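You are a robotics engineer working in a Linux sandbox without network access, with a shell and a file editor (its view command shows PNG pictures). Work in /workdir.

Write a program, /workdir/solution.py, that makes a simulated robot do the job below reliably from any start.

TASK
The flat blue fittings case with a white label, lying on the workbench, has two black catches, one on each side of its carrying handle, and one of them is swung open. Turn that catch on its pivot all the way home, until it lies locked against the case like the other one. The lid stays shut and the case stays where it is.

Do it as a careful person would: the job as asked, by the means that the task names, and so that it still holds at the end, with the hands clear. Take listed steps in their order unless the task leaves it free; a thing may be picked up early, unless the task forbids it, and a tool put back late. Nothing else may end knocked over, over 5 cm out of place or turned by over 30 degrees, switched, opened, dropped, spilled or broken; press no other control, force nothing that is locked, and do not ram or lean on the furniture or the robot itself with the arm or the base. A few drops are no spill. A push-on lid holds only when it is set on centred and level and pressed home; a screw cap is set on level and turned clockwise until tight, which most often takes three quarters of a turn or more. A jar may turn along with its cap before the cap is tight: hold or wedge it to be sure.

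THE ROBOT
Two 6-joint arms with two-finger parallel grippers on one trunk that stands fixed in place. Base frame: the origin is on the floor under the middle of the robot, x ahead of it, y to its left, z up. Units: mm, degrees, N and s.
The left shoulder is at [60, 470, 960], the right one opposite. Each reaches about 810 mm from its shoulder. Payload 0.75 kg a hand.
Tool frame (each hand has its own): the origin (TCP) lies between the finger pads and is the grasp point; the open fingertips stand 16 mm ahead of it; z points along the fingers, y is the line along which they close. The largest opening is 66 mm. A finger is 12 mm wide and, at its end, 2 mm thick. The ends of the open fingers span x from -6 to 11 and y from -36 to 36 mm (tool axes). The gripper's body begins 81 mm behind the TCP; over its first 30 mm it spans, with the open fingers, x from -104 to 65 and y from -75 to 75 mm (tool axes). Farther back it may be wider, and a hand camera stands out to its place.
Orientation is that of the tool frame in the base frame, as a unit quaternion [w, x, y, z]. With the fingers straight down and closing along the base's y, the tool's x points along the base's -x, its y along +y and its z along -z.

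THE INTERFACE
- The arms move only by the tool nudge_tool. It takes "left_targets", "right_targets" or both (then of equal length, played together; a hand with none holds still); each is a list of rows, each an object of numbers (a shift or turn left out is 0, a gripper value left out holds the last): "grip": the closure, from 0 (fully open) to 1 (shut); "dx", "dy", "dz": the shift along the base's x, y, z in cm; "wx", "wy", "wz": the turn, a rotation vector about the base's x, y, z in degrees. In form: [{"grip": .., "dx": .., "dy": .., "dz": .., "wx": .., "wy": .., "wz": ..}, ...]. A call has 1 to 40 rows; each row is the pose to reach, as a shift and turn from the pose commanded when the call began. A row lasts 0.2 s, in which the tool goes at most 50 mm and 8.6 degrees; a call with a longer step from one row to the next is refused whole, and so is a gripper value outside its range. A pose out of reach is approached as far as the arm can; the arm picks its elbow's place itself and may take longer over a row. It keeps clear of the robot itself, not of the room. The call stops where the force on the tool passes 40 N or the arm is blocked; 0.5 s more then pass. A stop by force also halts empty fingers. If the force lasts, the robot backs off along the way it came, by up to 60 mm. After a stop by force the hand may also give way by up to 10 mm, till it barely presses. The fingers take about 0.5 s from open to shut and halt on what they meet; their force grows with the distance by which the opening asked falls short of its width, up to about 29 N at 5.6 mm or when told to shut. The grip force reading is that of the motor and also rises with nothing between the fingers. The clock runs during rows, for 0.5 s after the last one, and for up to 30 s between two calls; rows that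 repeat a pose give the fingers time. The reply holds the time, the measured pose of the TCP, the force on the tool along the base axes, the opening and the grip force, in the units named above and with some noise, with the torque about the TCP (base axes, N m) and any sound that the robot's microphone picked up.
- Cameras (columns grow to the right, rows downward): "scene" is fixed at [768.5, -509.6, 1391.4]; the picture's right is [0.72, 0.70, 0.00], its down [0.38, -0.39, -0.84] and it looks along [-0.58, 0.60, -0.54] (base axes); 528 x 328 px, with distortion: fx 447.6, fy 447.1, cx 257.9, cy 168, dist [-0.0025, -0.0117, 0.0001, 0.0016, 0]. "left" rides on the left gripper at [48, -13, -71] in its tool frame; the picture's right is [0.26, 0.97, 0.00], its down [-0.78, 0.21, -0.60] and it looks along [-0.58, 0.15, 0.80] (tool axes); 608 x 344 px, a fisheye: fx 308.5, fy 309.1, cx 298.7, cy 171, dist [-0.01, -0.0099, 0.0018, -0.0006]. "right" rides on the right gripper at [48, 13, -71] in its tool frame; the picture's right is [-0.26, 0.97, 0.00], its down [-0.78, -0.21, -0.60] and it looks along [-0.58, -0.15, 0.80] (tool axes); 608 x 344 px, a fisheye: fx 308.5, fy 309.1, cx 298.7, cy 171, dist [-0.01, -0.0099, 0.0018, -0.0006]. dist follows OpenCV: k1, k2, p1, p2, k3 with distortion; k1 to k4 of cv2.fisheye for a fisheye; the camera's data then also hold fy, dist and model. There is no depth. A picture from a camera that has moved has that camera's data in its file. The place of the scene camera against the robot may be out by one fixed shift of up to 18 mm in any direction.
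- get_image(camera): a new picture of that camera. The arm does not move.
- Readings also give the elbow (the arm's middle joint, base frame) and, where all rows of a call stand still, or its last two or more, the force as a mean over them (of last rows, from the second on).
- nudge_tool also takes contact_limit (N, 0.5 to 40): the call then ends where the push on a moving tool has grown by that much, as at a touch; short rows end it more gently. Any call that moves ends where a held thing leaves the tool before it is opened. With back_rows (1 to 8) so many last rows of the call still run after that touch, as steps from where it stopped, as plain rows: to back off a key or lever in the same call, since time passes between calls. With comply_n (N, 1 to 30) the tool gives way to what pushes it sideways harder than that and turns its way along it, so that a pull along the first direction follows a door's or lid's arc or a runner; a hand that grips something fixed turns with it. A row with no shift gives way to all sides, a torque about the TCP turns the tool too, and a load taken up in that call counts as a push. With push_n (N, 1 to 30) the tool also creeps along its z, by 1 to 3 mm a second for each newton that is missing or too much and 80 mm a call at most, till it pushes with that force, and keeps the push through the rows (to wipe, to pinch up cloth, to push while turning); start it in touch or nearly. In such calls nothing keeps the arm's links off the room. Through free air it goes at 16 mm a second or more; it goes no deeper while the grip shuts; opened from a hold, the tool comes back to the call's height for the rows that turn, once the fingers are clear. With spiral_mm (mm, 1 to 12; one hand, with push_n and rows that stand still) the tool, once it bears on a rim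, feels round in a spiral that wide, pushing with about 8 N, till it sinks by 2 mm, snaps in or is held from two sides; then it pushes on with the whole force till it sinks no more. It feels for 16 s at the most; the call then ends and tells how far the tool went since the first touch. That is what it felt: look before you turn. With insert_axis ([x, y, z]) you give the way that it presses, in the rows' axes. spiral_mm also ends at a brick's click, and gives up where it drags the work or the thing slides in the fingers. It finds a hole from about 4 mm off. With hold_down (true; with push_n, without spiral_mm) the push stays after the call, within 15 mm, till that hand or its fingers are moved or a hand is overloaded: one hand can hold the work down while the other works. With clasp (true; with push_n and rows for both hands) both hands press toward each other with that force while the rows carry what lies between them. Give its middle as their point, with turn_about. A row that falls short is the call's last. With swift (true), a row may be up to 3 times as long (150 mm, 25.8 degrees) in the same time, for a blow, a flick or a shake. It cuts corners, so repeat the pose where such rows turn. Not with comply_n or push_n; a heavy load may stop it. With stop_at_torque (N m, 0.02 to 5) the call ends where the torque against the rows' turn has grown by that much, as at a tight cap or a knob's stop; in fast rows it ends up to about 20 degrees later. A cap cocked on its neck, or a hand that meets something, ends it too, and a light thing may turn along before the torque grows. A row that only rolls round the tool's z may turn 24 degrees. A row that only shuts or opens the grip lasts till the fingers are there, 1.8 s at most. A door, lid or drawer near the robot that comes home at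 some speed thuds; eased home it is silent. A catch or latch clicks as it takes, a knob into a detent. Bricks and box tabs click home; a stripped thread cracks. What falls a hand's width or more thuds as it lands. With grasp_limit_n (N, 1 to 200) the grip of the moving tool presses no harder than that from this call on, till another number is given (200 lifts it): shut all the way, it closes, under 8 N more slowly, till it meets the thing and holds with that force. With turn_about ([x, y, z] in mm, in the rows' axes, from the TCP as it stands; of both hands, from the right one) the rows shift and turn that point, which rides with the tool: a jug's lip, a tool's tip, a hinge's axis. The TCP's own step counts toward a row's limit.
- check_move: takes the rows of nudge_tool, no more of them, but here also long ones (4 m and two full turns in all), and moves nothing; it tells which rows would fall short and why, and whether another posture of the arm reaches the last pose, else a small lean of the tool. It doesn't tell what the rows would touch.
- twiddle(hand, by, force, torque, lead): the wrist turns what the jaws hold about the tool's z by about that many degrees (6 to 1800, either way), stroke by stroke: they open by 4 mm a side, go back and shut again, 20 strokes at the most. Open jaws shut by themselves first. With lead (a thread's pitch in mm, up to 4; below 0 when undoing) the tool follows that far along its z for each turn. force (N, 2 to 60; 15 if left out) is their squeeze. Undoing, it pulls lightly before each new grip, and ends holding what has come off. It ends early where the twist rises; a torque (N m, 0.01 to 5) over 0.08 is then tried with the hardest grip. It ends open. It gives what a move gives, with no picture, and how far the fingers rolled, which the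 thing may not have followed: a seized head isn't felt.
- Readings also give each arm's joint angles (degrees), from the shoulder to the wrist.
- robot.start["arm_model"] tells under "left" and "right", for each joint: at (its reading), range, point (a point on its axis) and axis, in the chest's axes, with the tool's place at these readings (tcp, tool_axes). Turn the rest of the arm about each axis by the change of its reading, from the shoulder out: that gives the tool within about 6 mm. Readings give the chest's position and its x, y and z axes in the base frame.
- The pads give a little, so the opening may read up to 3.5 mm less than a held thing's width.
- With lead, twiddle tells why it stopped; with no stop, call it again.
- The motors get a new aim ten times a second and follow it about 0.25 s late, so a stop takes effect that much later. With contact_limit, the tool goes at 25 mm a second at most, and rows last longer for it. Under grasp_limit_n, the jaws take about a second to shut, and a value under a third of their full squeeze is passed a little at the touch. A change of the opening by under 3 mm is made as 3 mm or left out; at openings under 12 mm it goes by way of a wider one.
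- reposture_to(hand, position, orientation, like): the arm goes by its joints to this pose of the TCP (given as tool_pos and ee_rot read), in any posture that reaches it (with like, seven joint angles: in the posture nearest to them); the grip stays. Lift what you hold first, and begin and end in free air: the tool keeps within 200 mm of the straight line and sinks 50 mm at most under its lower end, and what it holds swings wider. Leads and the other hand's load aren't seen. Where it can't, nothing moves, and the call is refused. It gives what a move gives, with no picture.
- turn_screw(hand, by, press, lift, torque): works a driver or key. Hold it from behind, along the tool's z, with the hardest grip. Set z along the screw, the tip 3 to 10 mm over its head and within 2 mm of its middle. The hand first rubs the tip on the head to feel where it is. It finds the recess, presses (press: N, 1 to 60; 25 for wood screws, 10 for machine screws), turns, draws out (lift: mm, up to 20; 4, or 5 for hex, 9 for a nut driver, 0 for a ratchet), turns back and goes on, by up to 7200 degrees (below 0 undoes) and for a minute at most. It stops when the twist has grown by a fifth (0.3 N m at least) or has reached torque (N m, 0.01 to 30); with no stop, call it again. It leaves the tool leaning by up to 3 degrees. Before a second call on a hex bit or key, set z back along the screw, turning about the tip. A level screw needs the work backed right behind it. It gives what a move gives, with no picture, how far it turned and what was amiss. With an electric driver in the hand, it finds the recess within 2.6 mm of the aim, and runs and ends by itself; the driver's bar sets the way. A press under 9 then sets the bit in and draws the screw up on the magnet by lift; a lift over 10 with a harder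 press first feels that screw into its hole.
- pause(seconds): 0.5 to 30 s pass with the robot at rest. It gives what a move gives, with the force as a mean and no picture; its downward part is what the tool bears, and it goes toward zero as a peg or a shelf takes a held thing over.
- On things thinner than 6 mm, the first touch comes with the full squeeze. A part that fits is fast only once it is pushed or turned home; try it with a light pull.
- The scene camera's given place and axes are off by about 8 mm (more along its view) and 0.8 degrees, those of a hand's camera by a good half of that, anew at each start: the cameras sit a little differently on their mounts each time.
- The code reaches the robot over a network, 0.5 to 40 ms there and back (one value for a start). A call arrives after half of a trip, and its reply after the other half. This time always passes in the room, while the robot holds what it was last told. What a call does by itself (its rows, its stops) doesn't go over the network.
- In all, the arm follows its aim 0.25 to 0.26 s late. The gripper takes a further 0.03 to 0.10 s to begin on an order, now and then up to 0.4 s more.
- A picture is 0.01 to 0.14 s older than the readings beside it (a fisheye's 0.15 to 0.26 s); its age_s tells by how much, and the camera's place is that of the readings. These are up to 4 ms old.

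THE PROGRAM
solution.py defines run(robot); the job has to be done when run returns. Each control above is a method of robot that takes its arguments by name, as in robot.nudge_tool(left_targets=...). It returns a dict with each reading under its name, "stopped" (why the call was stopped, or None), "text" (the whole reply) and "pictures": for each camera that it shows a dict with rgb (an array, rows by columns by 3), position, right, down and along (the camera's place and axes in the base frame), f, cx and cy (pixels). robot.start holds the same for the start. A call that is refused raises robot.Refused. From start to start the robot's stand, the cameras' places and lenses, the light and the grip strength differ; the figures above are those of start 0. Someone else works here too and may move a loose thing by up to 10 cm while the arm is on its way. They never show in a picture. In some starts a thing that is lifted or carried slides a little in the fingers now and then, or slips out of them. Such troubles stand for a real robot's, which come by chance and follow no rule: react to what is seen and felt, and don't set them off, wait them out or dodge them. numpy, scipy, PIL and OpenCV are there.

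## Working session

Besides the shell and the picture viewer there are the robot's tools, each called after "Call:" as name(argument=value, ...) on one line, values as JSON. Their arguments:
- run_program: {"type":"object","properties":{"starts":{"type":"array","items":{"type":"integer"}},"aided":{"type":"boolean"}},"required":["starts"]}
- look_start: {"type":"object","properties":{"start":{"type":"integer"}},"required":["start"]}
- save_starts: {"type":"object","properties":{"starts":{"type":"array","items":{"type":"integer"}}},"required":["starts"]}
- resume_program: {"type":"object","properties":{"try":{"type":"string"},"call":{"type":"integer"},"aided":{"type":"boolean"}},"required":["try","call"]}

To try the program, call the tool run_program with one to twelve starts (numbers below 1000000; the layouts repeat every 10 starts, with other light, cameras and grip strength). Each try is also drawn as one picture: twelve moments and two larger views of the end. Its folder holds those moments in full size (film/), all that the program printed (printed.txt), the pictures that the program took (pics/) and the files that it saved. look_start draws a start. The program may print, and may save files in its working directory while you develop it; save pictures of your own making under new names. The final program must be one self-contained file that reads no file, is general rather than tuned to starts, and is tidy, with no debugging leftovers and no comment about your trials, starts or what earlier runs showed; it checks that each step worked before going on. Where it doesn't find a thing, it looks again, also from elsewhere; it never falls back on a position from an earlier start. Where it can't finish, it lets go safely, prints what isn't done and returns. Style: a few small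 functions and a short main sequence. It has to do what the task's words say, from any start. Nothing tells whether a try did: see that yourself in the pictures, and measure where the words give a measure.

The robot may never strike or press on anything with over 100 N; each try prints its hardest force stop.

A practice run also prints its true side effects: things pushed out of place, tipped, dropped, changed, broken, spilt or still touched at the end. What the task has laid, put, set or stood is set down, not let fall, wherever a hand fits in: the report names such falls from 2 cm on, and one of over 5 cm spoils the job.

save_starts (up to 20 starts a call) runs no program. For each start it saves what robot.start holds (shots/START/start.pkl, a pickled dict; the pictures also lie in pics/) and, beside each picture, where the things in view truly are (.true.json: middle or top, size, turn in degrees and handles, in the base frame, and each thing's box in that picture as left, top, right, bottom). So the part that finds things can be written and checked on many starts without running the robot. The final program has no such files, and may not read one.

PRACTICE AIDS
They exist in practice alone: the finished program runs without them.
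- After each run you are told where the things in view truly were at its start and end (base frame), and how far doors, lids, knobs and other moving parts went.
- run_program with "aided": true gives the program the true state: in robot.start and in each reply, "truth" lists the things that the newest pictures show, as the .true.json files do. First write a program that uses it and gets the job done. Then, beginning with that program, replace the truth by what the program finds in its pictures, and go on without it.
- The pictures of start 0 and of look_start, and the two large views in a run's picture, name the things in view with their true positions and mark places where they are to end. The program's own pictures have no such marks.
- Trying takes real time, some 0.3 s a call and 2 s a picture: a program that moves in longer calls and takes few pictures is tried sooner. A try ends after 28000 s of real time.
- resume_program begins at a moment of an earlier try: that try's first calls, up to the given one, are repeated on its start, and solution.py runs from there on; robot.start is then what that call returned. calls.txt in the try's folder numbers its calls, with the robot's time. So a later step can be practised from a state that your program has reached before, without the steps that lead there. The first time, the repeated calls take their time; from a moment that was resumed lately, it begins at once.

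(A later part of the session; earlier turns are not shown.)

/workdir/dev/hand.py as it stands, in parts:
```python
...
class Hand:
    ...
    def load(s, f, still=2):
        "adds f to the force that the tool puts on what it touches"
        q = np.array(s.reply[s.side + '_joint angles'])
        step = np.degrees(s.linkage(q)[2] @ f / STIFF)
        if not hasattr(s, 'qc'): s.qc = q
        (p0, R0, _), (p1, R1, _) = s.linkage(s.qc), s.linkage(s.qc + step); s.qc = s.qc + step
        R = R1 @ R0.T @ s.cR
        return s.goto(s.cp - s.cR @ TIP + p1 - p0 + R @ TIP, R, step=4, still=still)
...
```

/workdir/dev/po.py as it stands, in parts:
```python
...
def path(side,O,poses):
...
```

View /workdir/dev/a.png

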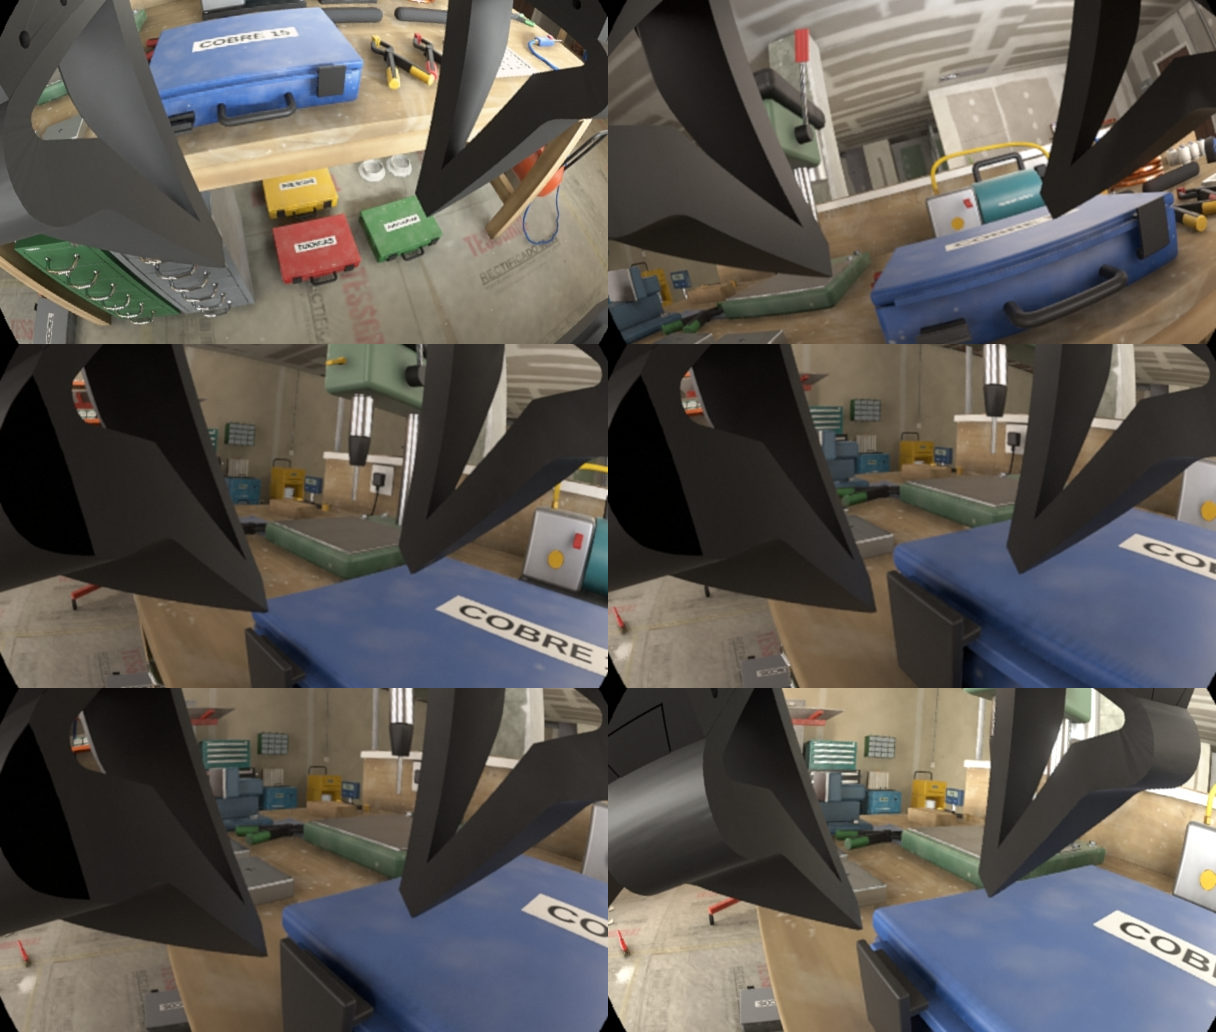

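```bash
cd /workdir; cat > dev/v2.py <<'EOF'
"""Turns the open catch of the blue fittings case home with the right hand.

The hand's camera finds the case by fitting a model of it to the picture. The shut
fingers swing the catch up from below. The case is too light to push against, so the
last degrees are a pinch: one pad bears down on the lid, the other presses the catch.

Case frame (mm): origin on the bench under the middle of the front face, x into the
case, y to the left, z up. A catch is named by the sign of its y.
"""
from itertools import product

import cv2
import numpy as np
from scipy.ndimage import map_coordinates
from scipy.optimize import least_squares
from scipy.spatial.transform import Rotation

BLUE, BLACK = 1, 2
LID_TOP = 70.4
PIVOT = np.array([-4.0, 100, 30])
LOCKED, AJAR, OPEN = 0, 5.5, 70  # angles of a catch; ajar, it rests against its detent

TIP = np.array([0, 0, 15.5])  # between the fingertips, in the tool frame
FINGER = np.array([[18.5, 53.4, -29], [9.1, 34.7, 15.9], [9.1, 33, 15.9], [-0.6, 33, 15.3], [-18.8, 37.9, -36]])
KNUCKLE = np.array([[18, 36, -29], [18.5, 54, -29], [26, 36, -43], [26, 62, -43],
                    [22, 38, -62], [22, 70, -62], [-19, 38, -36], [-25, 38, -62]])
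STIFFNESS = np.array([170, 200, 1, 230, 25, 70, 15])  # of the joints, N m per radian

CUBE = np.array(list(product((-1, 1), repeat=3)))
BALL = np.array([v / np.linalg.norm(v) for v in product((-1, 0, 1), repeat=3) if any(v)])


class Setback(Exception):
    """A step did not work out."""


# ---- The model of the case: convex parts, each a colour and its corners

def turn(rotvec):
    return Rotation.from_rotvec(rotvec, degrees=True).as_matrix()


def block(low, high, radius=0):
    low, high = np.array(low), np.array(high)
    corners = (low + high) / 2 + CUBE * ((high - low) / 2 - radius)
    return (corners[:, None] + radius * BALL).reshape(-1, 3)


def case_parts(angles):
    parts = [(BLUE, block([0, -150, 0], [228, 150, 55], 7)), (BLUE, block([1, -152.5, 56], [227, 152.5, LID_TOP], 7))]
    handle = np.array([[-3, 45, 28.4], [-25, 45, 28.4], [-32, 42, 28.4], [-34.7, 35, 28.4]])
    handle = np.vstack([handle, handle[::-1] * [1, -1, 1]])
    for a, b in zip(handle, handle[1:]):
        parts.append((BLACK, np.minimum(np.vstack([a + 6 * BALL, b + 6 * BALL]), [0, np.inf, np.inf])))
    catch = block([-10.3, -18, -2], [-7, 18, 44]), block([-7, -18, 33], [0, 18, 37]), block([-3, -18, -3], [3, 18, 3], 1)
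    for side, angle in angles.items():
        parts += [(BLACK, corners @ turn([0, -angle, 0]).T + PIVOT * [1, side, 1]) for corners in catch]
    return parts


# ---- Seeing. A pose (R, t) takes a model's points into the camera's frame.

def camera_axes(pic):
    return np.array([pic['right'], pic['down'], pic['along']], float).T


def sample(image, uv, order=1, beyond=0):
    return map_coordinates(image, [uv[..., 1], uv[..., 0]], order=order, cval=beyond)


class View:
    """A picture of the hand's fisheye camera, with the fingers masked out."""

    def __init__(self, pic, mount_axes, mount, grip):
        self.pic = pic
        rgb = pic['rgb'].astype(np.float32)
        self.blue = cv2.GaussianBlur(rgb[..., 2] - rgb[..., 0], (0, 0), 0.8)
        shapes = np.vstack([FINGER, KNUCKLE[:1]]), KNUCKLE
        fingers = [(BLACK, (v - [0, 33 * grip, 0]) * [1, side, 1]) for v in shapes for side in (1, -1)]
        self.hidden = cv2.dilate(self.draw(fingers, mount_axes.T, -mount @ mount_axes)[0], np.ones((11, 11)))
        self.vote = np.clip((self.blue - 20) / 20, -1, 1) * (self.hidden == 0)

    def project(self, points):
        radius = np.hypot(points[..., 0], points[..., 1]) + 1e-9
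        angle = np.arctan2(radius, points[..., 2])
        scale = angle * np.polyval([*self.pic['dist'][::-1], 1], angle ** 2) / radius
        return points[..., :2] * scale[..., None] * [self.pic['f'], self.pic['fy']] + [self.pic['cx'], self.pic['cy']]

    def normals(self, points, along):
        step = self.project(points + 0.01 * along) - self.project(points)
        return step[:, ::-1] * [1, -1] / (np.linalg.norm(step, axis=1)[:, None] + 1e-12)

    def draw(self, parts, R, t):
        """Returns the painted parts and their outlines: colours, model points and outward normals."""
        labels, outlines = np.zeros(self.blue.shape, np.uint8), []
        for colour, corners in parts:
            seen = corners @ R.T + t
            flat = Rotation.align_vectors([[0, 0, 1]], [seen.mean(0)])[0].apply(seen)
            flat = flat[:, :2] / np.maximum(flat[:, 2:], 1)
            hull = cv2.convexHull(flat.astype(np.float32), returnPoints=False)[:, 0]
            counts = np.minimum(100 * np.linalg.norm(flat[np.roll(hull, -1)] - flat[hull], axis=1) + 1, 150).astype(int)
            rim = np.vstack([np.linspace(corners[i], corners[j], n, endpoint=False)
                             for i, j, n in zip(hull, np.roll(hull, -1), counts)])
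            cv2.fillPoly(labels, [np.round(16 * self.project(rim @ R.T + t)).astype(np.int32)], colour, shift=4)
            step = np.roll(rim, -1, 0) - rim
            rim = rim + step / 2
            outlines.append((np.full(len(rim), colour), rim, self.normals(rim @ R.T + t, step @ R.T)))
        return labels, [np.concatenate(column) for column in zip(*outlines)]

    def slide(self, parts, R, t, far=70):
        """Shifts the model across the picture to where it best covers the blue; returns the score and t."""
        labels, (_, rim, _) = self.draw(parts, R, t)
        pattern = np.where(labels == BLUE, 1.0, -1.0 * (cv2.dilate(labels, np.ones((25, 25))) > 0))
        scores = cv2.matchTemplate(np.pad(self.vote, far), pattern.astype(np.float32), cv2.TM_CCORR)
        _, score, _, at = cv2.minMaxLoc(scores)
        rim = rim @ R.T + t
        middle = np.median(rim[sample(self.hidden, self.project(rim), 0, 1) == 0], axis=0)
        du, dv = (np.array(at) - far) / self.pic['f']
        return score, t + np.cross([-dv, du, 0], middle)

    def match_edges(self, parts, R, t, reach):
        """Pairs the model's visible edges with steps in blueness up to reach pixels away."""
        labels, (colour, rim, normal) = self.draw(parts, R, t)
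        uv = self.project(rim @ R.T + t)
        inside, outside = sample(labels, uv - 1.8 * normal, 0, 9), sample(labels, uv + 2.2 * normal, 0, 9)
        visible = (inside == colour) & (outside < colour) & (sample(self.hidden, uv, 0, 1) == 0)
        rim, uv, normal, outside = rim[visible], uv[visible], normal[visible], outside[visible]
        offsets = np.arange(-reach - 1, reach + 1.1, 0.5)
        profile = sample(self.blue, uv[:, None] + offsets[:, None] * normal[:, None], beyond=np.nan)
        rise = np.nan_to_num(profile[:, 4:] - profile[:, :-4]) * np.where(outside == BLUE, 1, -1)[:, None]
        at, top = rise.argmax(1), rise.max(1)
        weight = np.maximum(rise - 0.6 * top[:, None], 0) * (abs(np.arange(rise.shape[1]) - at[:, None]) <= 4)
        offset = weight @ offsets[2:-2] / (weight.sum(1) + 1e-9)
        found = (top > 6) & (at > 0) & (at < rise.shape[1] - 1)
        return rim[found], (uv + offset[:, None] * normal)[found], normal[found], len(rim)

    def fit(self, parts, R, t, reaches=(14, 10, 6, 4, 3, 3)):
        """Returns the share of the model's edges that fit the picture, and the refined pose."""
        for reach in reaches:
            rim, uv, normal, total = self.match_edges(parts, R, t, reach)

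            def misfit(x):
                gaps = self.project(rim @ (R @ turn(x[:3])).T + t + x[3:]) - uv
                return np.r_[(gaps * normal).sum(1), 0.5 * x[:3], 0.1 * x[3:]]

            best = least_squares(misfit, np.zeros(6), loss='cauchy', f_scale=reach / 4)
            R, t = R @ turn(best.x[:3]), t + best.x[3:]
        return (abs(best.fun[:-6]) < 1.2).sum() / max(total, 150), R, t

    def search(self):
        """Finds a rough pose of the case, lying level, on the picture's largest patch of blue."""
        at = cv2.minMaxLoc(cv2.GaussianBlur(np.maximum(self.vote, 0), (0, 0), 25))[3]
        du, dv = (np.array(at) - [self.pic['cx'], self.pic['cy']]) / self.pic['f']
        ray, parts, guesses = turn(np.degrees([-dv, du, 0]))[:, 2], case_parts({}), []
        for yaw, distance in product(range(-36, 37, 12), np.geomspace(280, 800, 10)):
            R = camera_axes(self.pic).T @ turn([0, 0, yaw])
            guesses.append((*self.slide(parts, R, distance * ray - R @ [100, 0, 50]), R))
        _, t, R = max(guesses, key=lambda guess: guess[0])
        return R, t
EOF
cat > dev/t2.py <<'EOF'
import sys,pickle,json,time,warnings; sys.path.insert(0,'dev')
from v2 import *
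np.set_printoptions(precision=1,suppress=True)
for n in range(20):
    st=pickle.load(open('shots/%d/start.pkl'%n,'rb')); pic=st['pictures']['right']
    T=Rotation.from_quat(np.roll(st['right_ee_rot'],-1)).as_matrix(); A=camera_axes(pic)
    v=View(pic,T.T@A,T.T@(np.array(pic['position'])-st['right_tool_pos']),0)
    tr=json.load(open('shots/%d/pics/000_right.true.json'%n)); tr=tr if isinstance(tr,list) else tr['things']
    k=[x for x in tr if x['name']=='fittings case'][0]; O=np.array(k['centre'])-[87.5,0,27]
    t0=time.time(); R,t=v.search(); e0=pic['position']+A@t-O
    P=case_parts({}); t=v.slide(P,R,t)[1]; s,R,t=v.fit(P,R,t)
    print(n,'rough',e0,'fit %.2f'%s,pic['position']+A@t-O,Rotation.from_matrix(A@R).as_rotvec(degrees=True),'%.1fs'%(time.time()-t0))
EOF
python3 dev/t2.py
```

```text
0 rough [  6.6 -24.7 -20.4] fit 0.94 [  4.1 -15.6  -8.4] [-2.7  0.3 -0.8] 1.1s
1 rough [-35.5  12.1  11.2] fit 0.92 [-5.6 13.9  5. ] [-0.2 -0.6  1.8] 1.1s
2 rough [ 27.   -4.4 -37.6] fit 0.95 [  9.9   9.4 -14.2] [ 1.3 -0.3 -1.5] 1.2s
3 rough [-12.3 -35.8 -37.2] fit 0.90 [-19.8 -23.8  -6.5] [-2.5  3.6 -1.2] 1.3s
4 rough [-3.8  5.9 -9.3] fit 0.96 [ 4.3  8.3 -2.3] [ 0.1 -1.1  0.5] 1.1s
5 rough [  1.6   5.2 -11.9] fit 0.95 [ 5.   6.3 -1.3] [ 1.1  0.  -0.3] 1.3s
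6 rough [-24.1  31.3   7.8] fit 0.82 [ 0.8 18.1  5.5] [0.7 0.2 2.5] 1.3s
7 rough [ -4.  -13.3 -37.4] fit 0.90 [-17.2 -11.1 -14.8] [ 0.8  3.4 -0.9] 1.2s
8 rough [ 30.6 -21.2 -27.2] fit 0.83 [ 14.2 -18.7  -8.6] [-4.  -2.1  0.2] 1.2s
9 rough [ -0.2   3.  -25.9] fit 0.92 [-5.3  6.6 -7.7] [-0.   1.2  1.9] 1.1s
10 rough [-34.   -6.6   4.6] fit 0.83 [ -2.5 -21.6   0.3] [-2.7  0.4 -1.6] 1.1s
11 rough [10.9  7.  -3.3] fit 0.86 [6.  6.4 4.1] [-0.2 -1.8  1.9] 1.2s
12 rough [-9.7 -0.5 -8.5] fit 0.87 [ 2.2  6.  -2.4] [ 0.4 -1.  -1.6] 1.2s
13 rough [ -5.1 -21.  -31.1] fit 0.85 [ -5.1 -26.3 -14.5] [-2.7  3.2 -0.5] 1.0s
14 rough [-23.9  15.   26. ] fit 0.88 [ 1.6  5.9 11.5] [ 0.3 -1.4  0.8] 1.1s
15 rough [-5.1  7.3 -2.9] fit 0.96 [3.9 5.3 4.5] [ 0.7 -0.5 -0.3] 1.1s
16 rough [-13.7  12.3 -14.2] fit 0.94 [-6.8 15.4 -1.6] [ 0.5 -0.4  1.6] 1.1s
17 rough [-12.1  -3.2 -35.1] fit 0.86 [ -2.4  -6.9 -22.8] [ 0.3  3.3 -0.8] 1.2s
18 rough [ 18.5 -16.3  -6. ] fit 0.82 [ 13.6 -15.7   2.5] [-4.2 -1.8  0.1] 1.2s
19 rough [ -7.   -1.2 -12.8] fit 0.83 [-0.9  1.5 -7. ] [-0.1  0.5  2. ] 1.1s
```

```bash
cd /workdir; cat > dev/m2.py <<'EOF'


def find_mount(views, mount_axes, mount):
    """Finds where the camera really sits in the tool frame, from the outline of the open fingers."""
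    edges = [(FINGER[i] * [1, side, 1], FINGER[i + 1] * [1, side, 1], n)
             for i, n in ((0, 20), (2, 10), (3, 20)) for side in (1, -1)]
    rim = np.vstack([np.linspace(a, b, n) for a, b, n in edges])
    along = np.vstack([np.tile(b - a, (n, 1)) for a, b, n in edges])
    smooth = [cv2.GaussianBlur(np.sqrt(view.pic['rgb'].astype(np.float32)), (0, 0), 1) for view in views]
    slopes = [np.stack([cv2.Sobel(image, -1, 1, 0), cv2.Sobel(image, -1, 0, 1)], -1) for image in smooth]
    for step, span in ((1.25, 10), (0.25, 6)):
        normal = views[0].normals((rim - mount) @ mount_axes, along @ mount_axes)
        places = mount + step * np.array(list(product(range(-span, span + 1), repeat=3)))
        uv = np.round(views[0].project((rim - places[:, None]) @ mount_axes)).astype(int)
        u, v = np.moveaxis(np.clip(uv, 0, np.array(smooth[0].shape[1::-1]) - 1), -1, 0)
        edge = np.array([np.linalg.norm((slope[v, u] * normal[:, None]).sum(-1), axis=-1) for slope in slopes])
        mount = places[(edge / (edge + 3)).mean((0, 2)).argmax()]
    return mount


# ---- The hand

def pointing(azimuth, pitch):
    """Tool axes with the fingers pitched down, the camera under them and the jaws level."""
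    return turn([0, 0, azimuth]) @ turn([0, pitch - 90, 0]) @ np.diag([-1, 1, -1])


def rows_to(shift, rotvec, grip, step=25):
    count = int(max(np.linalg.norm(shift) / step, np.linalg.norm(rotvec) / 7)) + 1
    keys = 'dx', 'dy', 'dz', 'wx', 'wy', 'wz'
    return [dict(zip(keys, (np.r_[shift, rotvec] / [10, 10, 10, 1, 1, 1] * k / count).tolist()), grip=float(grip))
            for k in range(1, count + 1)]


class Hand:
    """The right hand. Its readings drift with posture, so each look sets the case anew among them."""

    def __init__(self, robot):
        self.robot, self.grip, self.clicked = robot, 0, False
        self.read(robot.start)
        self.aim, self.aim_axes = self.tip, self.axes
        pic = robot.start['pictures']['right']
        self.mount_axes = self.axes.T @ camera_axes(pic)
        self.mount = self.axes.T @ (pic['position'] - self.tip) + TIP
        self.open_views = []

    def read(self, reply):
        self.reply = reply
        self.axes = Rotation.from_quat(np.roll(reply['right_ee_rot'], -1)).as_matrix()
        self.tip = reply['right_tool_pos'] + self.axes @ TIP
        self.force = np.array(reply.get('right_mean force', reply['right_wrist_force']))
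        self.clicked |= 'click' in str(reply.get('heard'))

    def move(self, tip, axes, grip=None, step=25, rest=1):
        """Commands a pose of the fingertips in the base frame."""
        grip = self.grip if grip is None else grip
        shift = (tip - axes @ TIP) - (self.aim - self.aim_axes @ TIP)
        rows = rows_to(shift, Rotation.from_matrix(axes @ self.aim_axes.T).as_rotvec(degrees=True), grip, step)
        self.read(self.robot.nudge_tool(right_targets=rows + rows[-1:] * rest))
        self.aim, self.aim_axes, self.grip = np.array(tip), axes, grip
        if self.reply['stopped']:
            self.aim, self.aim_axes = self.tip, self.axes
            raise Setback('the arm was stopped')

    def go(self, point, axes, **how):
        """Commands a pose of the fingertips in the case's frame."""
        self.move(self.origin + self.frame @ point, self.frame @ axes, **how)

    def steer(self, point, advance=True):
        """Corrects the fingertips toward a point of the case, sideways by the wrist, which lags least."""
        error, ahead = self.origin + self.frame @ point - self.tip, self.axes[:, 2]
        if not advance:
            error -= error @ ahead * ahead
        if np.linalg.norm(error) > 1.5:
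            self.move(self.aim + error, turn(np.degrees(np.cross(ahead, error) / 215)) @ self.aim_axes, step=8)

    def joints(self):
        """Returns the axis of each joint and a point on it, in the base frame."""
        model, axes, points = self.robot.start['arm_model']['right'], [], []
        R, t = np.transpose(self.reply['chest axes']), np.array(self.reply['chest position'])
        for axis, point, at, angle in zip(model['axis'], model['point'], model['at'], self.reply['right_joint angles']):
            axes.append(R @ axis)
            points.append(R @ point + t)
            swing = turn(axes[-1] * (angle - at))
            R, t = swing @ R, swing @ (t - points[-1]) + points[-1]
        return np.array(axes), np.array(points)

    def press(self, down=0, right=0):
        """Presses harder by so many newtons, by winding up the soft joints, and eases any strain along the arm."""
        axes, points = self.joints()
        out = (self.tip - points[0]) * [1, 1, 0]
        out /= np.linalg.norm(out)
        force = [0, 0, -down] + right * np.cross(out, [0, 0, 1]) + 0.5 * (self.force @ out) * out
        levers = np.cross(axes, self.tip - points)
        wind = levers @ force / 1000 / STIFFNESS
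        self.move(self.aim + wind @ levers, turn(np.degrees(wind @ axes)) @ self.aim_axes, step=4, rest=2)

    def open_to(self, width):
        self.move(self.aim, self.aim_axes, grip=1 - width / 66, rest=0)

    def view(self):
        pic = self.robot.get_image(camera='right')['pictures']['right']
        view = View(pic, self.mount_axes, self.mount, self.grip)
        if self.grip == 0 and len(self.open_views) < 3:
            self.open_views.append(view)
            if len(self.open_views) == 3:
                self.mount = find_mount(self.open_views, self.mount_axes, self.mount)
        return view

    def look(self, *options, search=False):
        """Locates the case in a new picture; returns the option (angles of the catches) that fits best."""
        view = self.view()
        camera, tip_seen = camera_axes(view.pic), (TIP - self.mount) @ self.mount_axes
        R, t = view.search() if search else (camera.T @ self.frame, tip_seen + (self.origin - self.tip) @ camera)
        fits = []
        for angles in options:
            parts = case_parts(angles)
            fits.append((*view.fit(parts, R, view.slide(parts, R, t)[1]), angles))
        share, R, t, angles = max(fits, key=lambda fit: fit[0])
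        if share < 0.55 or (camera @ R)[2, 2] < np.cos(np.radians(12)):
            raise Setback('the case is not where it was expected')
        self.frame, self.origin = camera @ R, self.tip + camera @ (t - tip_seen)
        return angles


# ---- The steps

def catches(side, *angles):
    return [{side: angle, -side: LOCKED} for angle in angles]


def find_case(hand, lookout):
    """Searches for the case from a lookout, then faces its front."""
    y, azimuth = lookout
    hand.move([340, y, 1100], pointing(azimuth, 82), grip=0)
    hand.look({}, search=True)
    hand.go([-170, 20, 130], pointing(5, 38))


def find_open_catch(hand):
    angles = hand.look(*catches(1, OPEN, LOCKED), *catches(-1, OPEN))
    if OPEN not in angles.values():
        raise Setback('no open catch is to be seen')
    return max(angles, key=angles.get)


def swing_up(hand, side):
    """Slips the shut fingertips under the open catch and lifts it along its arc."""
    pivot = PIVOT * [1, side, 1]
    hand.go(pivot + [-90, -8, 25], pointing(5, 25))
    hand.look(*catches(side, OPEN))
    hand.go(pivot + [-70, -4, 8], pointing(5, 25), grip=1)
    for _ in range(2):
        hand.steer(pivot + [-62, -3, 2])
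    hand.look(*catches(side, OPEN))
    for point in [-50, -1, -4], [-39, 0, -8], [-39, 0, -8]:
        hand.steer(pivot + point)
    for point in [-37, 0, 6], [-30, 0, 20], [-21, 0, 32], [-17, 0, 37]:
        hand.steer(pivot + point, advance=False)


def pinch_pose(side):
    """The fingertips' place and axes with one pad on the lid behind the catch and the other in front of it."""
    axes = pointing(45, 50) @ turn([0, 0, -24])
    pad = np.array([6, -PINCH_WIDTH / 2, 16])
    return [16, side * PIVOT[1] - 14, LID_TOP] - axes @ (pad - TIP), axes


def inspect(hand, side):
    """Returns the angle of the catch, seen edge-on from just above it."""
    place, axes = pinch_pose(side)
    hand.go(place + [-70, -60, 55], pointing(15, 45))
    hand.go(place + [-45, -45, 28], axes, grip=1 - PINCH_WIDTH / 66)
    if hand.look(*catches(side, AJAR, 30, OPEN))[side] > AJAR:
        return OPEN
    hand.go(place + [-12, -12, 14], axes)
    return hand.look(*catches(side, AJAR, LOCKED))[side]


def pinch_home(hand, side):
    """Bears down on the lid with one pad and closes the other on the catch until it clicks."""
    place, axes = pinch_pose(side)
    hand.clicked = False
    hand.go(place + [1, 1, 3], axes, step=8)
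    hand.go(place + [1, 1, -8], axes, step=4)
    for _ in range(6):
        if hand.force[2] < HOLD - 3:
            hand.press(down=min(5, HOLD - hand.force[2]))
    if hand.force[2] < HOLD - 6 or np.abs((hand.tip - hand.origin) @ hand.frame - place).max() > 8:
        raise Setback('the finger did not come down on the lid')
    hand.press(right=3)
    for width in np.arange(PINCH_WIDTH - 4, 25, -3.5):
        if not hand.clicked and hand.reply['right_width'] < width + 12:
            hand.open_to(width)
    for _ in range(2):
        if not hand.clicked:
            hand.press(right=3)


def let_go(hand):
    """Opens the pinch, then takes the load off the lid and lifts the hand clear."""
    if 0 < hand.grip < 1:
        hand.open_to(PINCH_WIDTH)
    hand.move(hand.tip + [0, 0, 80], hand.axes)
    hand.move(hand.aim + [-40, -20, 20], hand.aim_axes)


def run(robot):
    robot.nudge_tool(left_targets=rows_to([-30, 80, 30], [0, 0, 0], 0))
    hand, side = Hand(robot), None
    for lookout in LOOKOUTS:
        try:
            find_case(hand, lookout)
            if side is None:
                side = find_open_catch(hand)
                swing_up(hand, side)
            elif hand.look(*catches(side, AJAR, OPEN))[side] == OPEN:
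                swing_up(hand, side)
            if inspect(hand, side) == OPEN:
                raise Setback('the catch did not swing up')
            pinch_home(hand, side)
            let_go(hand)
            if inspect(hand, side) != LOCKED:
                raise Setback('the catch did not lock')
            let_go(hand)
            print('The catch is locked.')
            return
        except Setback as why:
            print('Setback:', why)
            let_go(hand)
    print('Not done: the catch is not locked.')
EOF
python3 - <<'EOF'
s=open('/workdir/dev/v2.py').read()
s=s.replace("\nCUBE =","PINCH_WIDTH = 48\nHOLD = 24  # N on the lid, as read\nLOOKOUTS = (-200, 0), (-150, 15), (-300, -15), (-200, 0), (-100, 30)  # y of the hand and its azimuth\n\nCUBE =")
open('/workdir/dev/v2.py','w').write(s)
EOF
cat > dev/hook.py <<'EOF'


import pickle
np.set_printoptions(precision=1, suppress=True)
LOG = []; VERBOSE = [False]
def thing(r, name):
    for t in r.get('truth', []):
        if t['name'].endswith(name): return t
def state(s):
    r = s.reply; k = thing(r, 'fittings case'); c = thing(r, 'left catch')
    out = (s.tip - [60, -470, 0]) * [1, 1, 0]; out /= np.linalg.norm(out)
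    return '%5.1f %s rtz %s w %s %s | %s %s %s %s' % (r['time'], ((s.tip - s.origin) @ s.frame).round(1) if hasattr(s, 'frame') else '', np.round([s.force @ out, np.cross(out, s.force)[2], s.force[2]]).astype(int), r['right_width'], r['right_grasp_force'], c and c['now'], k and (k['centre'][:2], k['yaw']), r['stopped'] or '', r.get('heard', ''))
_read = Hand.read
def read(s, r):
    _read(s, r); print('   ', state(s), file=FULL, flush=True)
    if r.get('stopped') or r.get('heard'): print(state(s)[:130])
Hand.read = read
FULL = open('full.txt', 'w')
_fit = View.fit; FITS = []
def fit(v, parts, R, t, *a):
    out = _fit(v, parts, R, t, *a); FITS.append((v, out)); return out
View.fit = fit
_look = Hand.look
def look(s, *o, **k):
    FITS.clear(); before = ((s.tip - s.origin) @ s.frame) if hasattr(s, 'frame') else np.zeros(3); old = getattr(s, 'frame', None), getattr(s, 'origin', None)
    try: return _look(s, *o, **k)
    finally:
        now = ((s.tip - s.origin) @ s.frame) if hasattr(s, 'frame') else np.zeros(3); c = thing(s.reply, 'left catch')
        print('  LOOK', [(list(a.values()), round(f[1][0], 2)) for a, f in zip(o, FITS)], 'tip', now.round(1), 'diff', (now - before).round(1), 'true', c and c['now'], file=FULL, flush=True)
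        LOG.append(dict(pic=FITS[0][0].pic, options=o, mount=s.mount, mount_axes=s.mount_axes, grip=s.grip, tip=s.tip, old=old, best=max(FITS, key=lambda f: f[1][0])[1], true=c and c['now']))
        pickle.dump(LOG, open('log.pkl', 'wb'))
Hand.look = look
def _wrap(f):
    def g(hand, *a):
        print(f.__name__, file=FULL); out = f(hand, *a)
        if f.__name__ in ('swing_up',): print(f.__name__, state(hand))
        return out
    return g
swing_up, pinch_home, inspect, let_go = map(_wrap, (swing_up, pinch_home, inspect, let_go))
EOF
cat dev/v2.py dev/m2.py dev/hook.py > solution.py; python3 -c "
import sys; sys.path.insert(0,'.')
exec(open('dev/v2.py').read()+open('dev/m2.py').read())
p,R=pinch_pose(1); print(p.round(1), (-R[:,1]).round(3), R[:,0].round(2), 'P', (p+R@[-6,24,.5]).round(1))"; rm -f full.txt
```

```text
[ -3.8 100.7  68. ] [ 0.866 -0.426  0.261] [-0.21 -0.78 -0.59] P [-23.1 115.8  64.9]
```

```bash
cd /workdir; sed -i 's/side \* PIVOT\[1\] - 14/side * PIVOT[1] - 25/' dev/m2.py; cat dev/v2.py dev/m2.py dev/hook.py > solution.py
```

```text
(no output)
```

Call:
run_program(starts=[4,0], aided=true)

```text
start 4: the program ran to its end; ended at 178 s after 105 calls; force stops 2, the hardest at 40 N; side effects: none; picture: runs/020_start4/film.png
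truly, at the start (base frame, mm): copper fittings case left catch middle [571.0, -50.0, 890.0], turned to 70.0 degrees (shut 0.0, open 70.0); copper fittings case right catch middle [588.0, -250.0, 913.0], turned to 0.0 degrees (shut 0.0, open 70.0); copper fittings case lid middle [708.0, -150.0, 923.0], turned to -0.0 degrees (shut 0.0, open 110.0); fittings case middle [687.0, -150.0, 887.0], turned -90.0 degrees; second clamp jaw middle [691.0, -387.0, 871.0], turned to -0.0 degrees (shut 0.0, open 36.0); aluminium foot block middle [650.0, 180.0, 870.0], turned -87.0 degrees; spring clamp middle [699.0, -416.0, 870.0], turned 2.0 degrees
truly, at the end (base frame, mm): copper fittings case left catch middle [585.0, -71.0, 912.0], turned to 5.5 degrees (shut 0.0, open 70.0); copper fittings case right catch middle [590.0, -271.0, 913.0], turned to 0.0 degrees (shut 0.0, open 70.0)
truly, parts that move: copper fittings case left catch turns from 0 (shut) to 70 (open) degrees: 70 at the start, 3.6 to 70 on the way, 5.5 at the end; copper fittings case right catch turns from 0 (shut) to 70 (open) degrees: 0 at the start, 0 to 0 on the way, 0 at the end; copper fittings case lid turns from 0 (shut) to 110 (open) degrees: -0 at the start, -0 to -0 on the way, -0 at the end; second clamp jaw turns from 0 (shut) to 36 (open) degrees: -0 at the start, -0 to -0 on the way, -0 at the end; first clamp jaw turns from 0 (shut) to 36 (open) degrees: -0 at the start, -0 to -0 on the way, -0 at the end; second top drawer slides from 0 (shut) to 315 (open) mm: 0 at the start, 0 to 0 on the way, 0 at the end; third clamp jaw turns from 0 (shut) to 36 (open) degrees: -0 at the start, -0 to -0 on the way, -0 at the end; vacuum pump switch turns from 0 (shut) to 44 (open) degrees: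 -0 at the start, -0 to -0 on the way, -0 at the end
swing_up  18.6 [-25.   99.6  67.7] rtz [-18  -5   5] w 0.0 20.5 | 5.5 ([688.0, -150.0], -90.0)  
Setback: the catch did not lock
114.2 [-0.8 84.  71.1] rtz [13  3 32] w 38.6 3.3 | 5.2 ([690.0, -166.0], -89.0) stopped in row 5 (right hand): the force on the to
Setback: the arm was stopped
Setback: the case is not where it was expected
169.2 [-4.6 84.7 69.1] rtz [ 1 -1  4] w 47.9 0.7 | 5.5 ([690.0, -170.0], -89.0) stopped in row 3 (right hand): the force on the to
Setback: the arm was stopped
Setback: the case is not where it was expected
Not done: the catch is not locked.

start 0: the program ran to its end; ended at 299 s after 180 calls; force stops 0; side effects: none; picture: runs/020_start0/film.png
truly, at the start (base frame, mm): copper fittings case left catch middle [521.0, -100.0, 890.0], turned to 70.0 degrees (shut 0.0, open 70.0); copper fittings case right catch middle [538.0, -300.0, 913.0], turned to 0.0 degrees (shut 0.0, open 70.0); copper fittings case lid middle [658.0, -200.0, 923.0], turned to -0.0 degrees (shut 0.0, open 110.0); fittings case middle [638.0, -200.0, 887.0], turned -90.0 degrees; second clamp jaw middle [641.0, -437.0, 871.0], turned to -0.0 degrees (shut 0.0, open 36.0); spring clamp middle [649.0, -466.0, 870.0], turned 2.0 degrees; aluminium foot block middle [600.0, 130.0, 870.0], turned -87.0 degrees; third clamp jaw middle [653.0, -529.0, 871.0], turned to -0.0 degrees (shut 0.0, open 36.0); spring clamp middle [657.0, -559.0, 870.0], turned -6.0 degrees; aluminium foot block middle [600.0, 250.0, 870.0], turned -89.0 degrees
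truly, at the end (base frame, mm): copper fittings case left catch middle [552.0, -149.0, 912.0], turned to 5.5 degrees (shut 0.0, open 70.0); copper fittings case lid middle [677.0, -246.0, 923.0], turned to -0.0 degrees (shut 0.0, open 110.0); fittings case middle [656.0, -247.0, 887.0], turned -89.0 degrees; spring clamp middle [649.0, -466.0, 870.0], turned 2.0 degrees; aluminium foot block middle [600.0, 130.0, 870.0], turned -87.0 degrees; spring clamp middle [823.0, -70.0, 870.0], turned -85.0 degrees; first clamp jaw middle [852.0, -60.0, 871.0], turned to -0.0 degrees (shut 0.0, open 36.0); foam backer rod offcut middle [845.0, -420.0, 878.0]; aluminium foot block middle [600.0, 250.0, 870.0], turned -89.0 degrees
truly, parts that move: copper fittings case left catch turns from 0 (shut) to 70 (open) degrees: 70 at the start, 3.5 to 70 on the way, 5.5 at the end; copper fittings case right catch turns from 0 (shut) to 70 (open) degrees: 0 at the start, 0 to 0 on the way, 0 at the end; copper fittings case lid turns from 0 (shut) to 110 (open) degrees: -0 at the start, -0 to -0 on the way, -0 at the end; second clamp jaw turns from 0 (shut) to 36 (open) degrees: -0 at the start, -0 to -0 on the way, -0 at the end; third clamp jaw turns from 0 (shut) to 36 (open) degrees: -0 at the start, -0 to -0 on the way, -0 at the end; first clamp jaw turns from 0 (shut) to 36 (open) degrees: -0 at the start, -0 to -0 on the way, -0 at the end; second top drawer slides from 0 (shut) to 315 (open) mm: 0 at the start, 0 to 0 on the way, 0 at the end; vacuum pump switch turns from 0 (shut) to 44 (open) degrees: -0 at the start, -0 to -0 on the way, -0 at the end
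swing_up  18.5 [-24.1  99.2  68.2] rtz [-13  -2   5] w 0.0 22.4 | 5.5 ([639.0, -200.0], -90.0)  
Setback: the catch did not lock
Setback: the catch did not lock
Setback: the catch did not lock
Setback: the catch did not lock
Setback: the catch did not lock
Not done: the catch is not locked.
```

```bash
cd /workdir; for s in 4 0; do echo == $s; sed -n 1,75p runs/020_start$s/full.txt | grep -n '' | sed -n '1,60p' | grep -v '^\(1[0-9]\|[4-9]\):    ' | cut -d: -f2- | cut -c1-150; done; grep LOOK runs/020_start4/full.txt | tail -9 | cut -c1-170
```

```text
== 4
      0.0  rtz [-1  0  0] w 66.0 0.0 | 70.0 ([687.0, -150.0], -90.0)  
      2.7  rtz [ 1 -1 -9] w 66.0 0.1 | 70.0 ([687.0, -150.0], -90.0)  
  LOOK [([], np.float64(0.89))] tip [-259.   -55.5  235.8] diff [-259.   -55.5  235.8] true 70.0
  LOOK [([70, 0], np.float64(0.74)), ([0, 0], np.float64(0.64)), ([70, 0], np.float64(0.56))] tip [-168.2   18.5  136. ] diff [ 2.   1.5 -0.5] true 70
swing_up
  LOOK [([70, 0], np.float64(0.87))] tip [-96.1  92.5  50.6] diff [ 2.5  2.5 -1.6] true 70.0
  LOOK [([70, 0], np.float64(0.88))] tip [-66.2  98.2  32.9] diff [-0.1  1.2  0.2] true 70.0
inspect
     22.9 [-53.1  43.3  93.2] rtz [-21   1  -2] w 47.5 0.0 | 5.5 ([688.0, -150.0], -90.0)  
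  LOOK [([5.5, 0], np.float64(0.77)), ([30, 0], np.float64(0.56)), ([70, 0], np.float64(0.5))] tip [-56.3  47.6  92.2] diff [-3.2  4.3 -1. ] true 5.5
     24.4 [-19.3  73.8  78. ] rtz [-24   2  -3] w 47.5 0.0 | 5.5 ([688.0, -150.0], -90.0)  
  LOOK [([5.5, 0], np.float64(0.78)), ([0, 0], np.float64(0.58))] tip [-20.2  73.9  78.1] diff [-0.9  0.1  0.1] true 5.5
pinch_home
     25.9 [-5.3 86.7 71. ] rtz [-27   0  -2] w 47.5 0.0 | 5.5 ([689.0, -149.0], -91.0)  
     27.3 [-3.1 88.7 70.7] rtz [ 4  0 11] w 47.5 0.0 | 5.5 ([689.0, -149.0], -91.0)  
     29.0 [-2.7 88.9 70.1] rtz [-9  0 14] w 47.9 0.5 | 5.5 ([690.0, -149.0], -91.0)  
     31.1 [-3.2 88.8 69.5] rtz [-3  0 19] w 48.5 2.9 | 5.5 ([690.0, -149.0], -91.0)  
     33.1 [-4.  88.5 69.2] rtz [-13   1  21] w 49.5 5.4 | 5.5 ([690.0, -149.0], -91.0)  
     34.6 [-3.9 88.1 68.7] rtz [-3  4 25] w 49.2 3.9 | 5.5 ([689.0, -149.0], -91.0)  
     35.5 [-3.1 87.  69. ] rtz [ 0  3 26] w 45.9 5.1 | 5.5 ([689.0, -149.0], -91.0)  
     36.5 [-2.3 85.7 69.4] rtz [-10   3  23] w 42.2 6.0 | 5.5 ([688.0, -150.0], -90.0)  
     37.2 [-1.6 84.7 69.8] rtz [ 5  2 29] w 39.6 6.5 | 5.4 ([688.0, -150.0], -90.0)  
     42.8 [-1.4 84.6 69.9] rtz [ 5  2 29] w 38.9 13.8 | 4.7 ([688.0, -150.0], -90.0)  
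     48.3 [-1.2 84.3 70. ] rtz [ 4  2 29] w 38.0 24.5 | 3.8 ([688.0, -150.0], -90.0)  
     53.8 [-1.3 84.4 69.9] rtz [ 4  2 29] w 37.6 24.2 | 3.8 ([688.0, -150.0], -90.0)  
     55.4 [-1.5 84.2 69.9] rtz [-13   5  25] w 37.3 23.2 | 3.8 ([688.0, -150.0], -90.0)  
     57.6 [-1.7 83.3 69.7] rtz [ 4  7 30] w 36.0 24.1 | 3.6 ([688.0, -150.0], -90.0)  
let_go
     58.5 [-3.7 83.1 68. ] rtz [ 6  8 31] w 48.2 0.9 | 5.5 ([691.0, -153.0], -91.0)  
     60.7 [ -3.8  78.9 138.5] rtz [-13   0  -3] w 47.9 0.2 | 5.5 ([689.0, -165.0], -89.0)  
     61.8 [-42.5  62.1 145.9] rtz [29 -2  5] w 47.9 0.0 | 5.5 ([689.0, -165.0], -89.0)  
inspect
     64.1 [-74.6  30.2 106.1] rtz [20  2 -2] w 47.9 0.1 | 5.5 ([689.0, -165.0], -89.0)  
     66.5 [-53.7  43.5  93.1] rtz [-20   3  -3] w 47.9 0.1 | 5.5 ([689.0, -165.0], -89.0)  
  LOOK [([5.5, 0], np.float64(0.79)), ([30, 0], np.float64(0.57)), ([70, 0], np.float64(0.47))] tip [-51.1  60.3  92.8] diff [ 2.5 16.7 -0.3] true 5.5
     68.0 [-20.6  74.9  77.6] rtz [-24   1  -3] w 47.9 0.2 | 5.5 ([689.0, -165.0], -89.0)  
  LOOK [([5.5, 0], np.float64(0.77)), ([0, 0], np.float64(0.55))] tip [-21.6  75.7  78.1] diff [-1.1  0.8  0.5] true 5.5
let_go
     69.0 [-21.4  75.8  78.3] rtz [-22   2  -3] w 47.9 0.1 | 5.5 ([689.0, -165.0], -89.0)  
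     70.5 [-22.7  76.4 129.3] rtz [-4  2 -8] w 47.9 0.0 | 5.5 ([689.0, -165.0], -89.0)  
     71.7 [-60.7  56.5 157.8] rtz [24 -2  5] w 47.9 0.1 | 5.5 ([689.0, -165.0], -89.0)  
     74.4 [-257.4   28.2  230. ] rtz [ -2  -2 -10] w 66.0 0.1 | 5.5 ([689.0, -165.0], -89.0)  
  LOOK [([], np.float64(0.93))] tip [-258.    16.9  225.6] diff [ -0.6 -11.3  -4.5] true 5.5
     77.5 [-168.5   16.6  136.5] rtz [2 1 8] w 66.0 0.1 | 5.5 ([689.0, -165.0], -89.0)  
  LOOK [([5.5, 0], np.float64(0.79)), ([70, 0], np.float64(0.68))] tip [-164.7   17.5  138.8] diff [3.9 1.  2.3] true 5.5
inspect
     79.3 [-77.7  26.5 121. ] rtz [-17   0   0] w 66.0 0.0 | 5.5 ([689.0, -165.0], -89.0)  
     81.6 [-52.9  43.1  93.9] rtz [-19   2  -3] w 47.9 0.0 | 5.5 ([689.0, -165.0], -89.0)  
  LOOK [([5.5, 0], np.float64(0.8)), ([30, 0], np.float64(0.6)), ([70, 0], np.float64(0.5))] tip [-54.9  50.5  94.6] diff [-2.1  7.4  0.7] true 5.5
== 0
      0.0  rtz [ 0 -1 -1] w 66.0 0.0 | 70.0 ([638.0, -200.0], -90.0)  
      3.1  rtz [-14  -2 -10] w 66.0 0.0 | 70.0 ([638.0, -200.0], -90.0)  
  LOOK [([], np.float64(0.89))] tip [-218.2    2.3  242.1] diff [-218.2    2.3  242.1] true 70.0
  LOOK [([70, 0], np.float64(0.79)), ([0, 0], np.float64(0.7)), ([70, 0], np.float64(0.58))] tip [-173.    11.6  131.2] diff [-3.3 -6.3 -5.1] true 70.
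swing_up
  LOOK [([70, 0], np.float64(0.91))] tip [-91.4  79.4  53.3] diff [ 6.3 -9.3  0.5] true 70.0
  LOOK [([70, 0], np.float64(0.88))] tip [-63.3  95.6  32.4] diff [ 2.4 -0.1  0.4] true 70.0
inspect
     23.1 [-53.3  43.   95. ] rtz [-15   2  -2] w 47.8 0.1 | 5.5 ([639.0, -200.0], -90.0)  
  LOOK [([5.5, 0], np.float64(0.8)), ([30, 0], np.float64(0.58)), ([70, 0], np.float64(0.51))] tip [-52.   42.2 106.1] diff [ 1.3 -0.8 11.1] true 5.5
     24.8 [-19.7  74.7  79.7] rtz [-18   1  -2] w 47.8 0.2 | 5.5 ([639.0, -200.0], -90.0)  
  LOOK [([5.5, 0], np.float64(0.78)), ([0, 0], np.float64(0.7))] tip [-20.5  74.7  79.2] diff [-0.8 -0.  -0.5] true 5.5
pinch_home
     26.4 [-5.6 85.8 71.4] rtz [-19   2   1] w 47.8 0.0 | 5.5 ([639.0, -199.0], -91.0)  
     27.7 [-3.1 88.1 71.1] rtz [-5 -1 10] w 47.8 0.1 | 5.5 ([640.0, -199.0], -91.0)  
     29.6 [-3.4 88.2 70.6] rtz [-10  -1  13] w 48.9 2.4 | 5.5 ([640.0, -199.0], -91.0)  
     31.6 [-3.8 87.5 70. ] rtz [ 0 -1 20] w 49.4 3.9 | 5.5 ([640.0, -199.0], -91.0)  
     33.1 [-4.  87.4 70. ] rtz [ 2  0 26] w 49.7 5.5 | 5.5 ([640.0, -199.0], -91.0)  
     34.6 [-3.8 87.1 69.8] rtz [-5  3 24] w 49.1 3.7 | 5.5 ([640.0, -199.0], -91.0)  
     35.6 [-2.8 86.  70.1] rtz [-1  1 25] w 46.0 5.0 | 5.5 ([639.0, -199.0], -91.0)  
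     36.3 [-1.9 85.2 70.4] rtz [-1  1 25] w 42.9 5.8 | 5.5 ([639.0, -199.0], -91.0)  
     37.2 [-1.1 84.7 71.1] rtz [-2  1 25] w 39.8 8.1 | 5.2 ([639.0, -199.0], -90.0)  
     42.8 [-0.8 84.6 71.1] rtz [ 2  0 28] w 39.0 16.9 | 4.5 ([639.0, -199.0], -90.0)  
     48.3 [-0.9 84.4 71.2] rtz [ 8  0 29] w 37.7 24.8 | 3.8 ([639.0, -199.0], -90.0)  
     53.9 [-0.9 84.3 71.2] rtz [ 3  0 28] w 37.7 25.0 | 3.8 ([639.0, -199.0], -90.0)  
     55.9 [-1.3 84.2 71.4] rtz [-13   5  27] w 35.6 24.9 | 3.5 ([639.0, -199.0], -90.0)  
     57.4 [-1.2 84.  71.1] rtz [14  5 35] w 35.4 24.4 | 3.7 ([639.0, -199.0], -90.0)  
let_go
     58.4 [-3.3 84.2 69.2] rtz [ 9  7 33] w 48.6 1.4 | 5.5 ([642.0, -201.0], -91.0)  
     60.3 [ -6.8  82.2 121.9] rtz [-1  0 -9] w 48.4 0.1 | 5.5 ([638.0, -208.0], -90.0)  
     61.4 [-43.7  65.3 149.7] rtz [21 -2  3] w 48.4 0.1 | 5.5 ([638.0, -208.0], -90.0)  
inspect
     63.8 [-71.7  29.2 110.8] rtz [18  1 -2] w 48.4 0.0 | 5.5 ([638.0, -208.0], -90.0)  
     66.1 [-52.7  43.9  94.1] rtz [-13   2  -1] w 48.4 0.1 | 5.5 ([638.0, -208.0], -90.0)  
  LOOK [([5.5, 0], np.float64(0.81)), ([30, 0], np.float64(0.56)), ([70, 0], np.float64(0.51))] tip [-50.6  54.4  94.3] diff [ 2.1 10.5  0.2] true 5.5
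     67.6 [-17.8  73.9  81.1] rtz [-17   0  -3] w 48.4 0.1 | 5.5 ([638.0, -208.0], -90.0)  
  LOOK [([5.5, 0], np.float64(0.76)), ([0, 0], np.float64(0.68))] tip [-19.3  73.3  80.6] diff [-1.4 -0.6 -0.5] true 5.5
let_go
     68.7 [-19.1  73.6  80.9] rtz [-18   0  -2] w 48.4 0.0 | 5.5 ([638.0, -208.0], -90.0)  
     70.2 [-22.6  73.1 135.8] rtz [ -1   1 -10] w 48.4 0.1 | 5.5 ([638.0, -208.0], -90.0)  
     71.3 [-57.2  52.  165.1] rtz [18 -2  2] w 48.4 0.1 | 5.5 ([638.0, -208.0], -90.0)  
     73.8 [-213.9   59.3  241.9] rtz [-18  -1 -12] w 66.0 0.1 | 5.5 ([638.0, -208.0], -90.0)  
  LOOK [([], np.float64(0.92))] tip [-215.1   65.9  244.5] diff [-1.2  6.6  2.5] true 5.5
     77.2 [-170.7   18.4  128.9] rtz [9 2 2] w 66.0 0.1 | 5.5 ([638.0, -208.0], -90.0)  
  LOOK [([5.5, 0], np.float64(0.87)), ([70, 0], np.float64(0.74))] tip [-173.5    8.5  124.4] diff [ -2.8 -10.   -4.5] true 5.5
inspect
     79.2 [-78.8  25.  122. ] rtz [-15  -1  -1] w 66.0 0.1 | 5.5 ([638.0, -208.0], -90.0)  
     81.5 [-54.1  44.8  93.7] rtz [-15   3  -2] w 48.1 0.1 | 5.5 ([638.0, -208.0], -90.0)  
  LOOK [([5.5, 0], np.float64(0.79)), ([30, 0], np.float64(0.63)), ([70, 0], np.float64(0.53))] tip [-45.4  37.9 104.8] diff [ 8.7 -6.9 11.2] true 5.5
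  LOOK [([5.5, 0], np.float64(0.79)), ([70, 0], np.float64(0.68))] tip [-164.7   17.5  138.8] diff [3.9 1.  2.3] true 5.5
  LOOK [([5.5, 0], np.float64(0.8)), ([30, 0], np.float64(0.6)), ([70, 0], np.float64(0.5))] tip [-54.9  50.5  94.6] diff [-2.1  7.4  0.7] true 5.5
  LOOK [([5.5, 0], np.float64(0.77)), ([0, 0], np.float64(0.54))] tip [-20.7  74.7  79. ] diff [-1.1  0.5  0.8] true 5.5
  LOOK [([], np.float64(0.23))] tip [-263.7 -120.8  250.4] diff [0. 0. 0.] true 5.5
  LOOK [([], np.float64(0.84))] tip [-265.   -34.7  258.8] diff [ -2.8 -10.   -1. ] true 5.5
  LOOK [([5.5, 0], np.float64(0.76)), ([70, 0], np.float64(0.7))] tip [-160.9   20.9  145.3] diff [ 5.9  1.9 -0.2] true 5.5
  LOOK [([5.5, 0], np.float64(0.81)), ([30, 0], np.float64(0.62)), ([70, 0], np.float64(0.54))] tip [-52.9  53.3 104.1] diff [-2.4  8.   0.8] true 5.5
  LOOK [([5.5, 0], np.float64(0.75)), ([0, 0], np.float64(0.64))] tip [-17.3  76.5  89.1] diff [-0.4  0.4  0.2] true 5.5
  LOOK [([], np.float64(0.37))] tip [-253.3   78.9  242.4] diff [0. 0. 0.] true 5.5
```

```bash
cd /workdir; python3 - <<'EOF'
s=open('dev/m2.py').read()
s=s.replace("    hand.press(right=3)\n    for width","    for width")
s=s.replace("""    for _ in range(2):
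        if not hand.clicked:
            hand.press(right=3)
""","""    held = hand.aim_axes
    for roll in np.arange(1.5, 10, 1.5):
        if not hand.clicked:
            hand.move(hand.aim, held @ turn([0, 0, roll]), rest=0)
    hand.move(hand.aim, held, rest=0)
""")
s=s.replace("hand.reply['right_width'] < width + 12","hand.reply['right_width'] < width + 10")
open('dev/m2.py','w').write(s)
h=open('dev/hook.py').read()
h=h.replace("round(f[1][0], 2)","round(float(f[1][0]), 2)").replace("r['right_grasp_force'], c and","'%s tq %.2f roll %.1f' % (r['right_grasp_force'], r['right_ft_torque'] @ s.axes[:, 2], Rotation.from_matrix(s.axes.T @ getattr(s, 'aim_axes', s.axes)).as_rotvec(degrees=True)[2]), c and")
open('dev/hook.py','w').write(h)
EOF
cat dev/v2.py dev/m2.py dev/hook.py > solution.py; echo "LOOKOUTS = LOOKOUTS[:1]" >> solution.py
```

```text
(no output)
```

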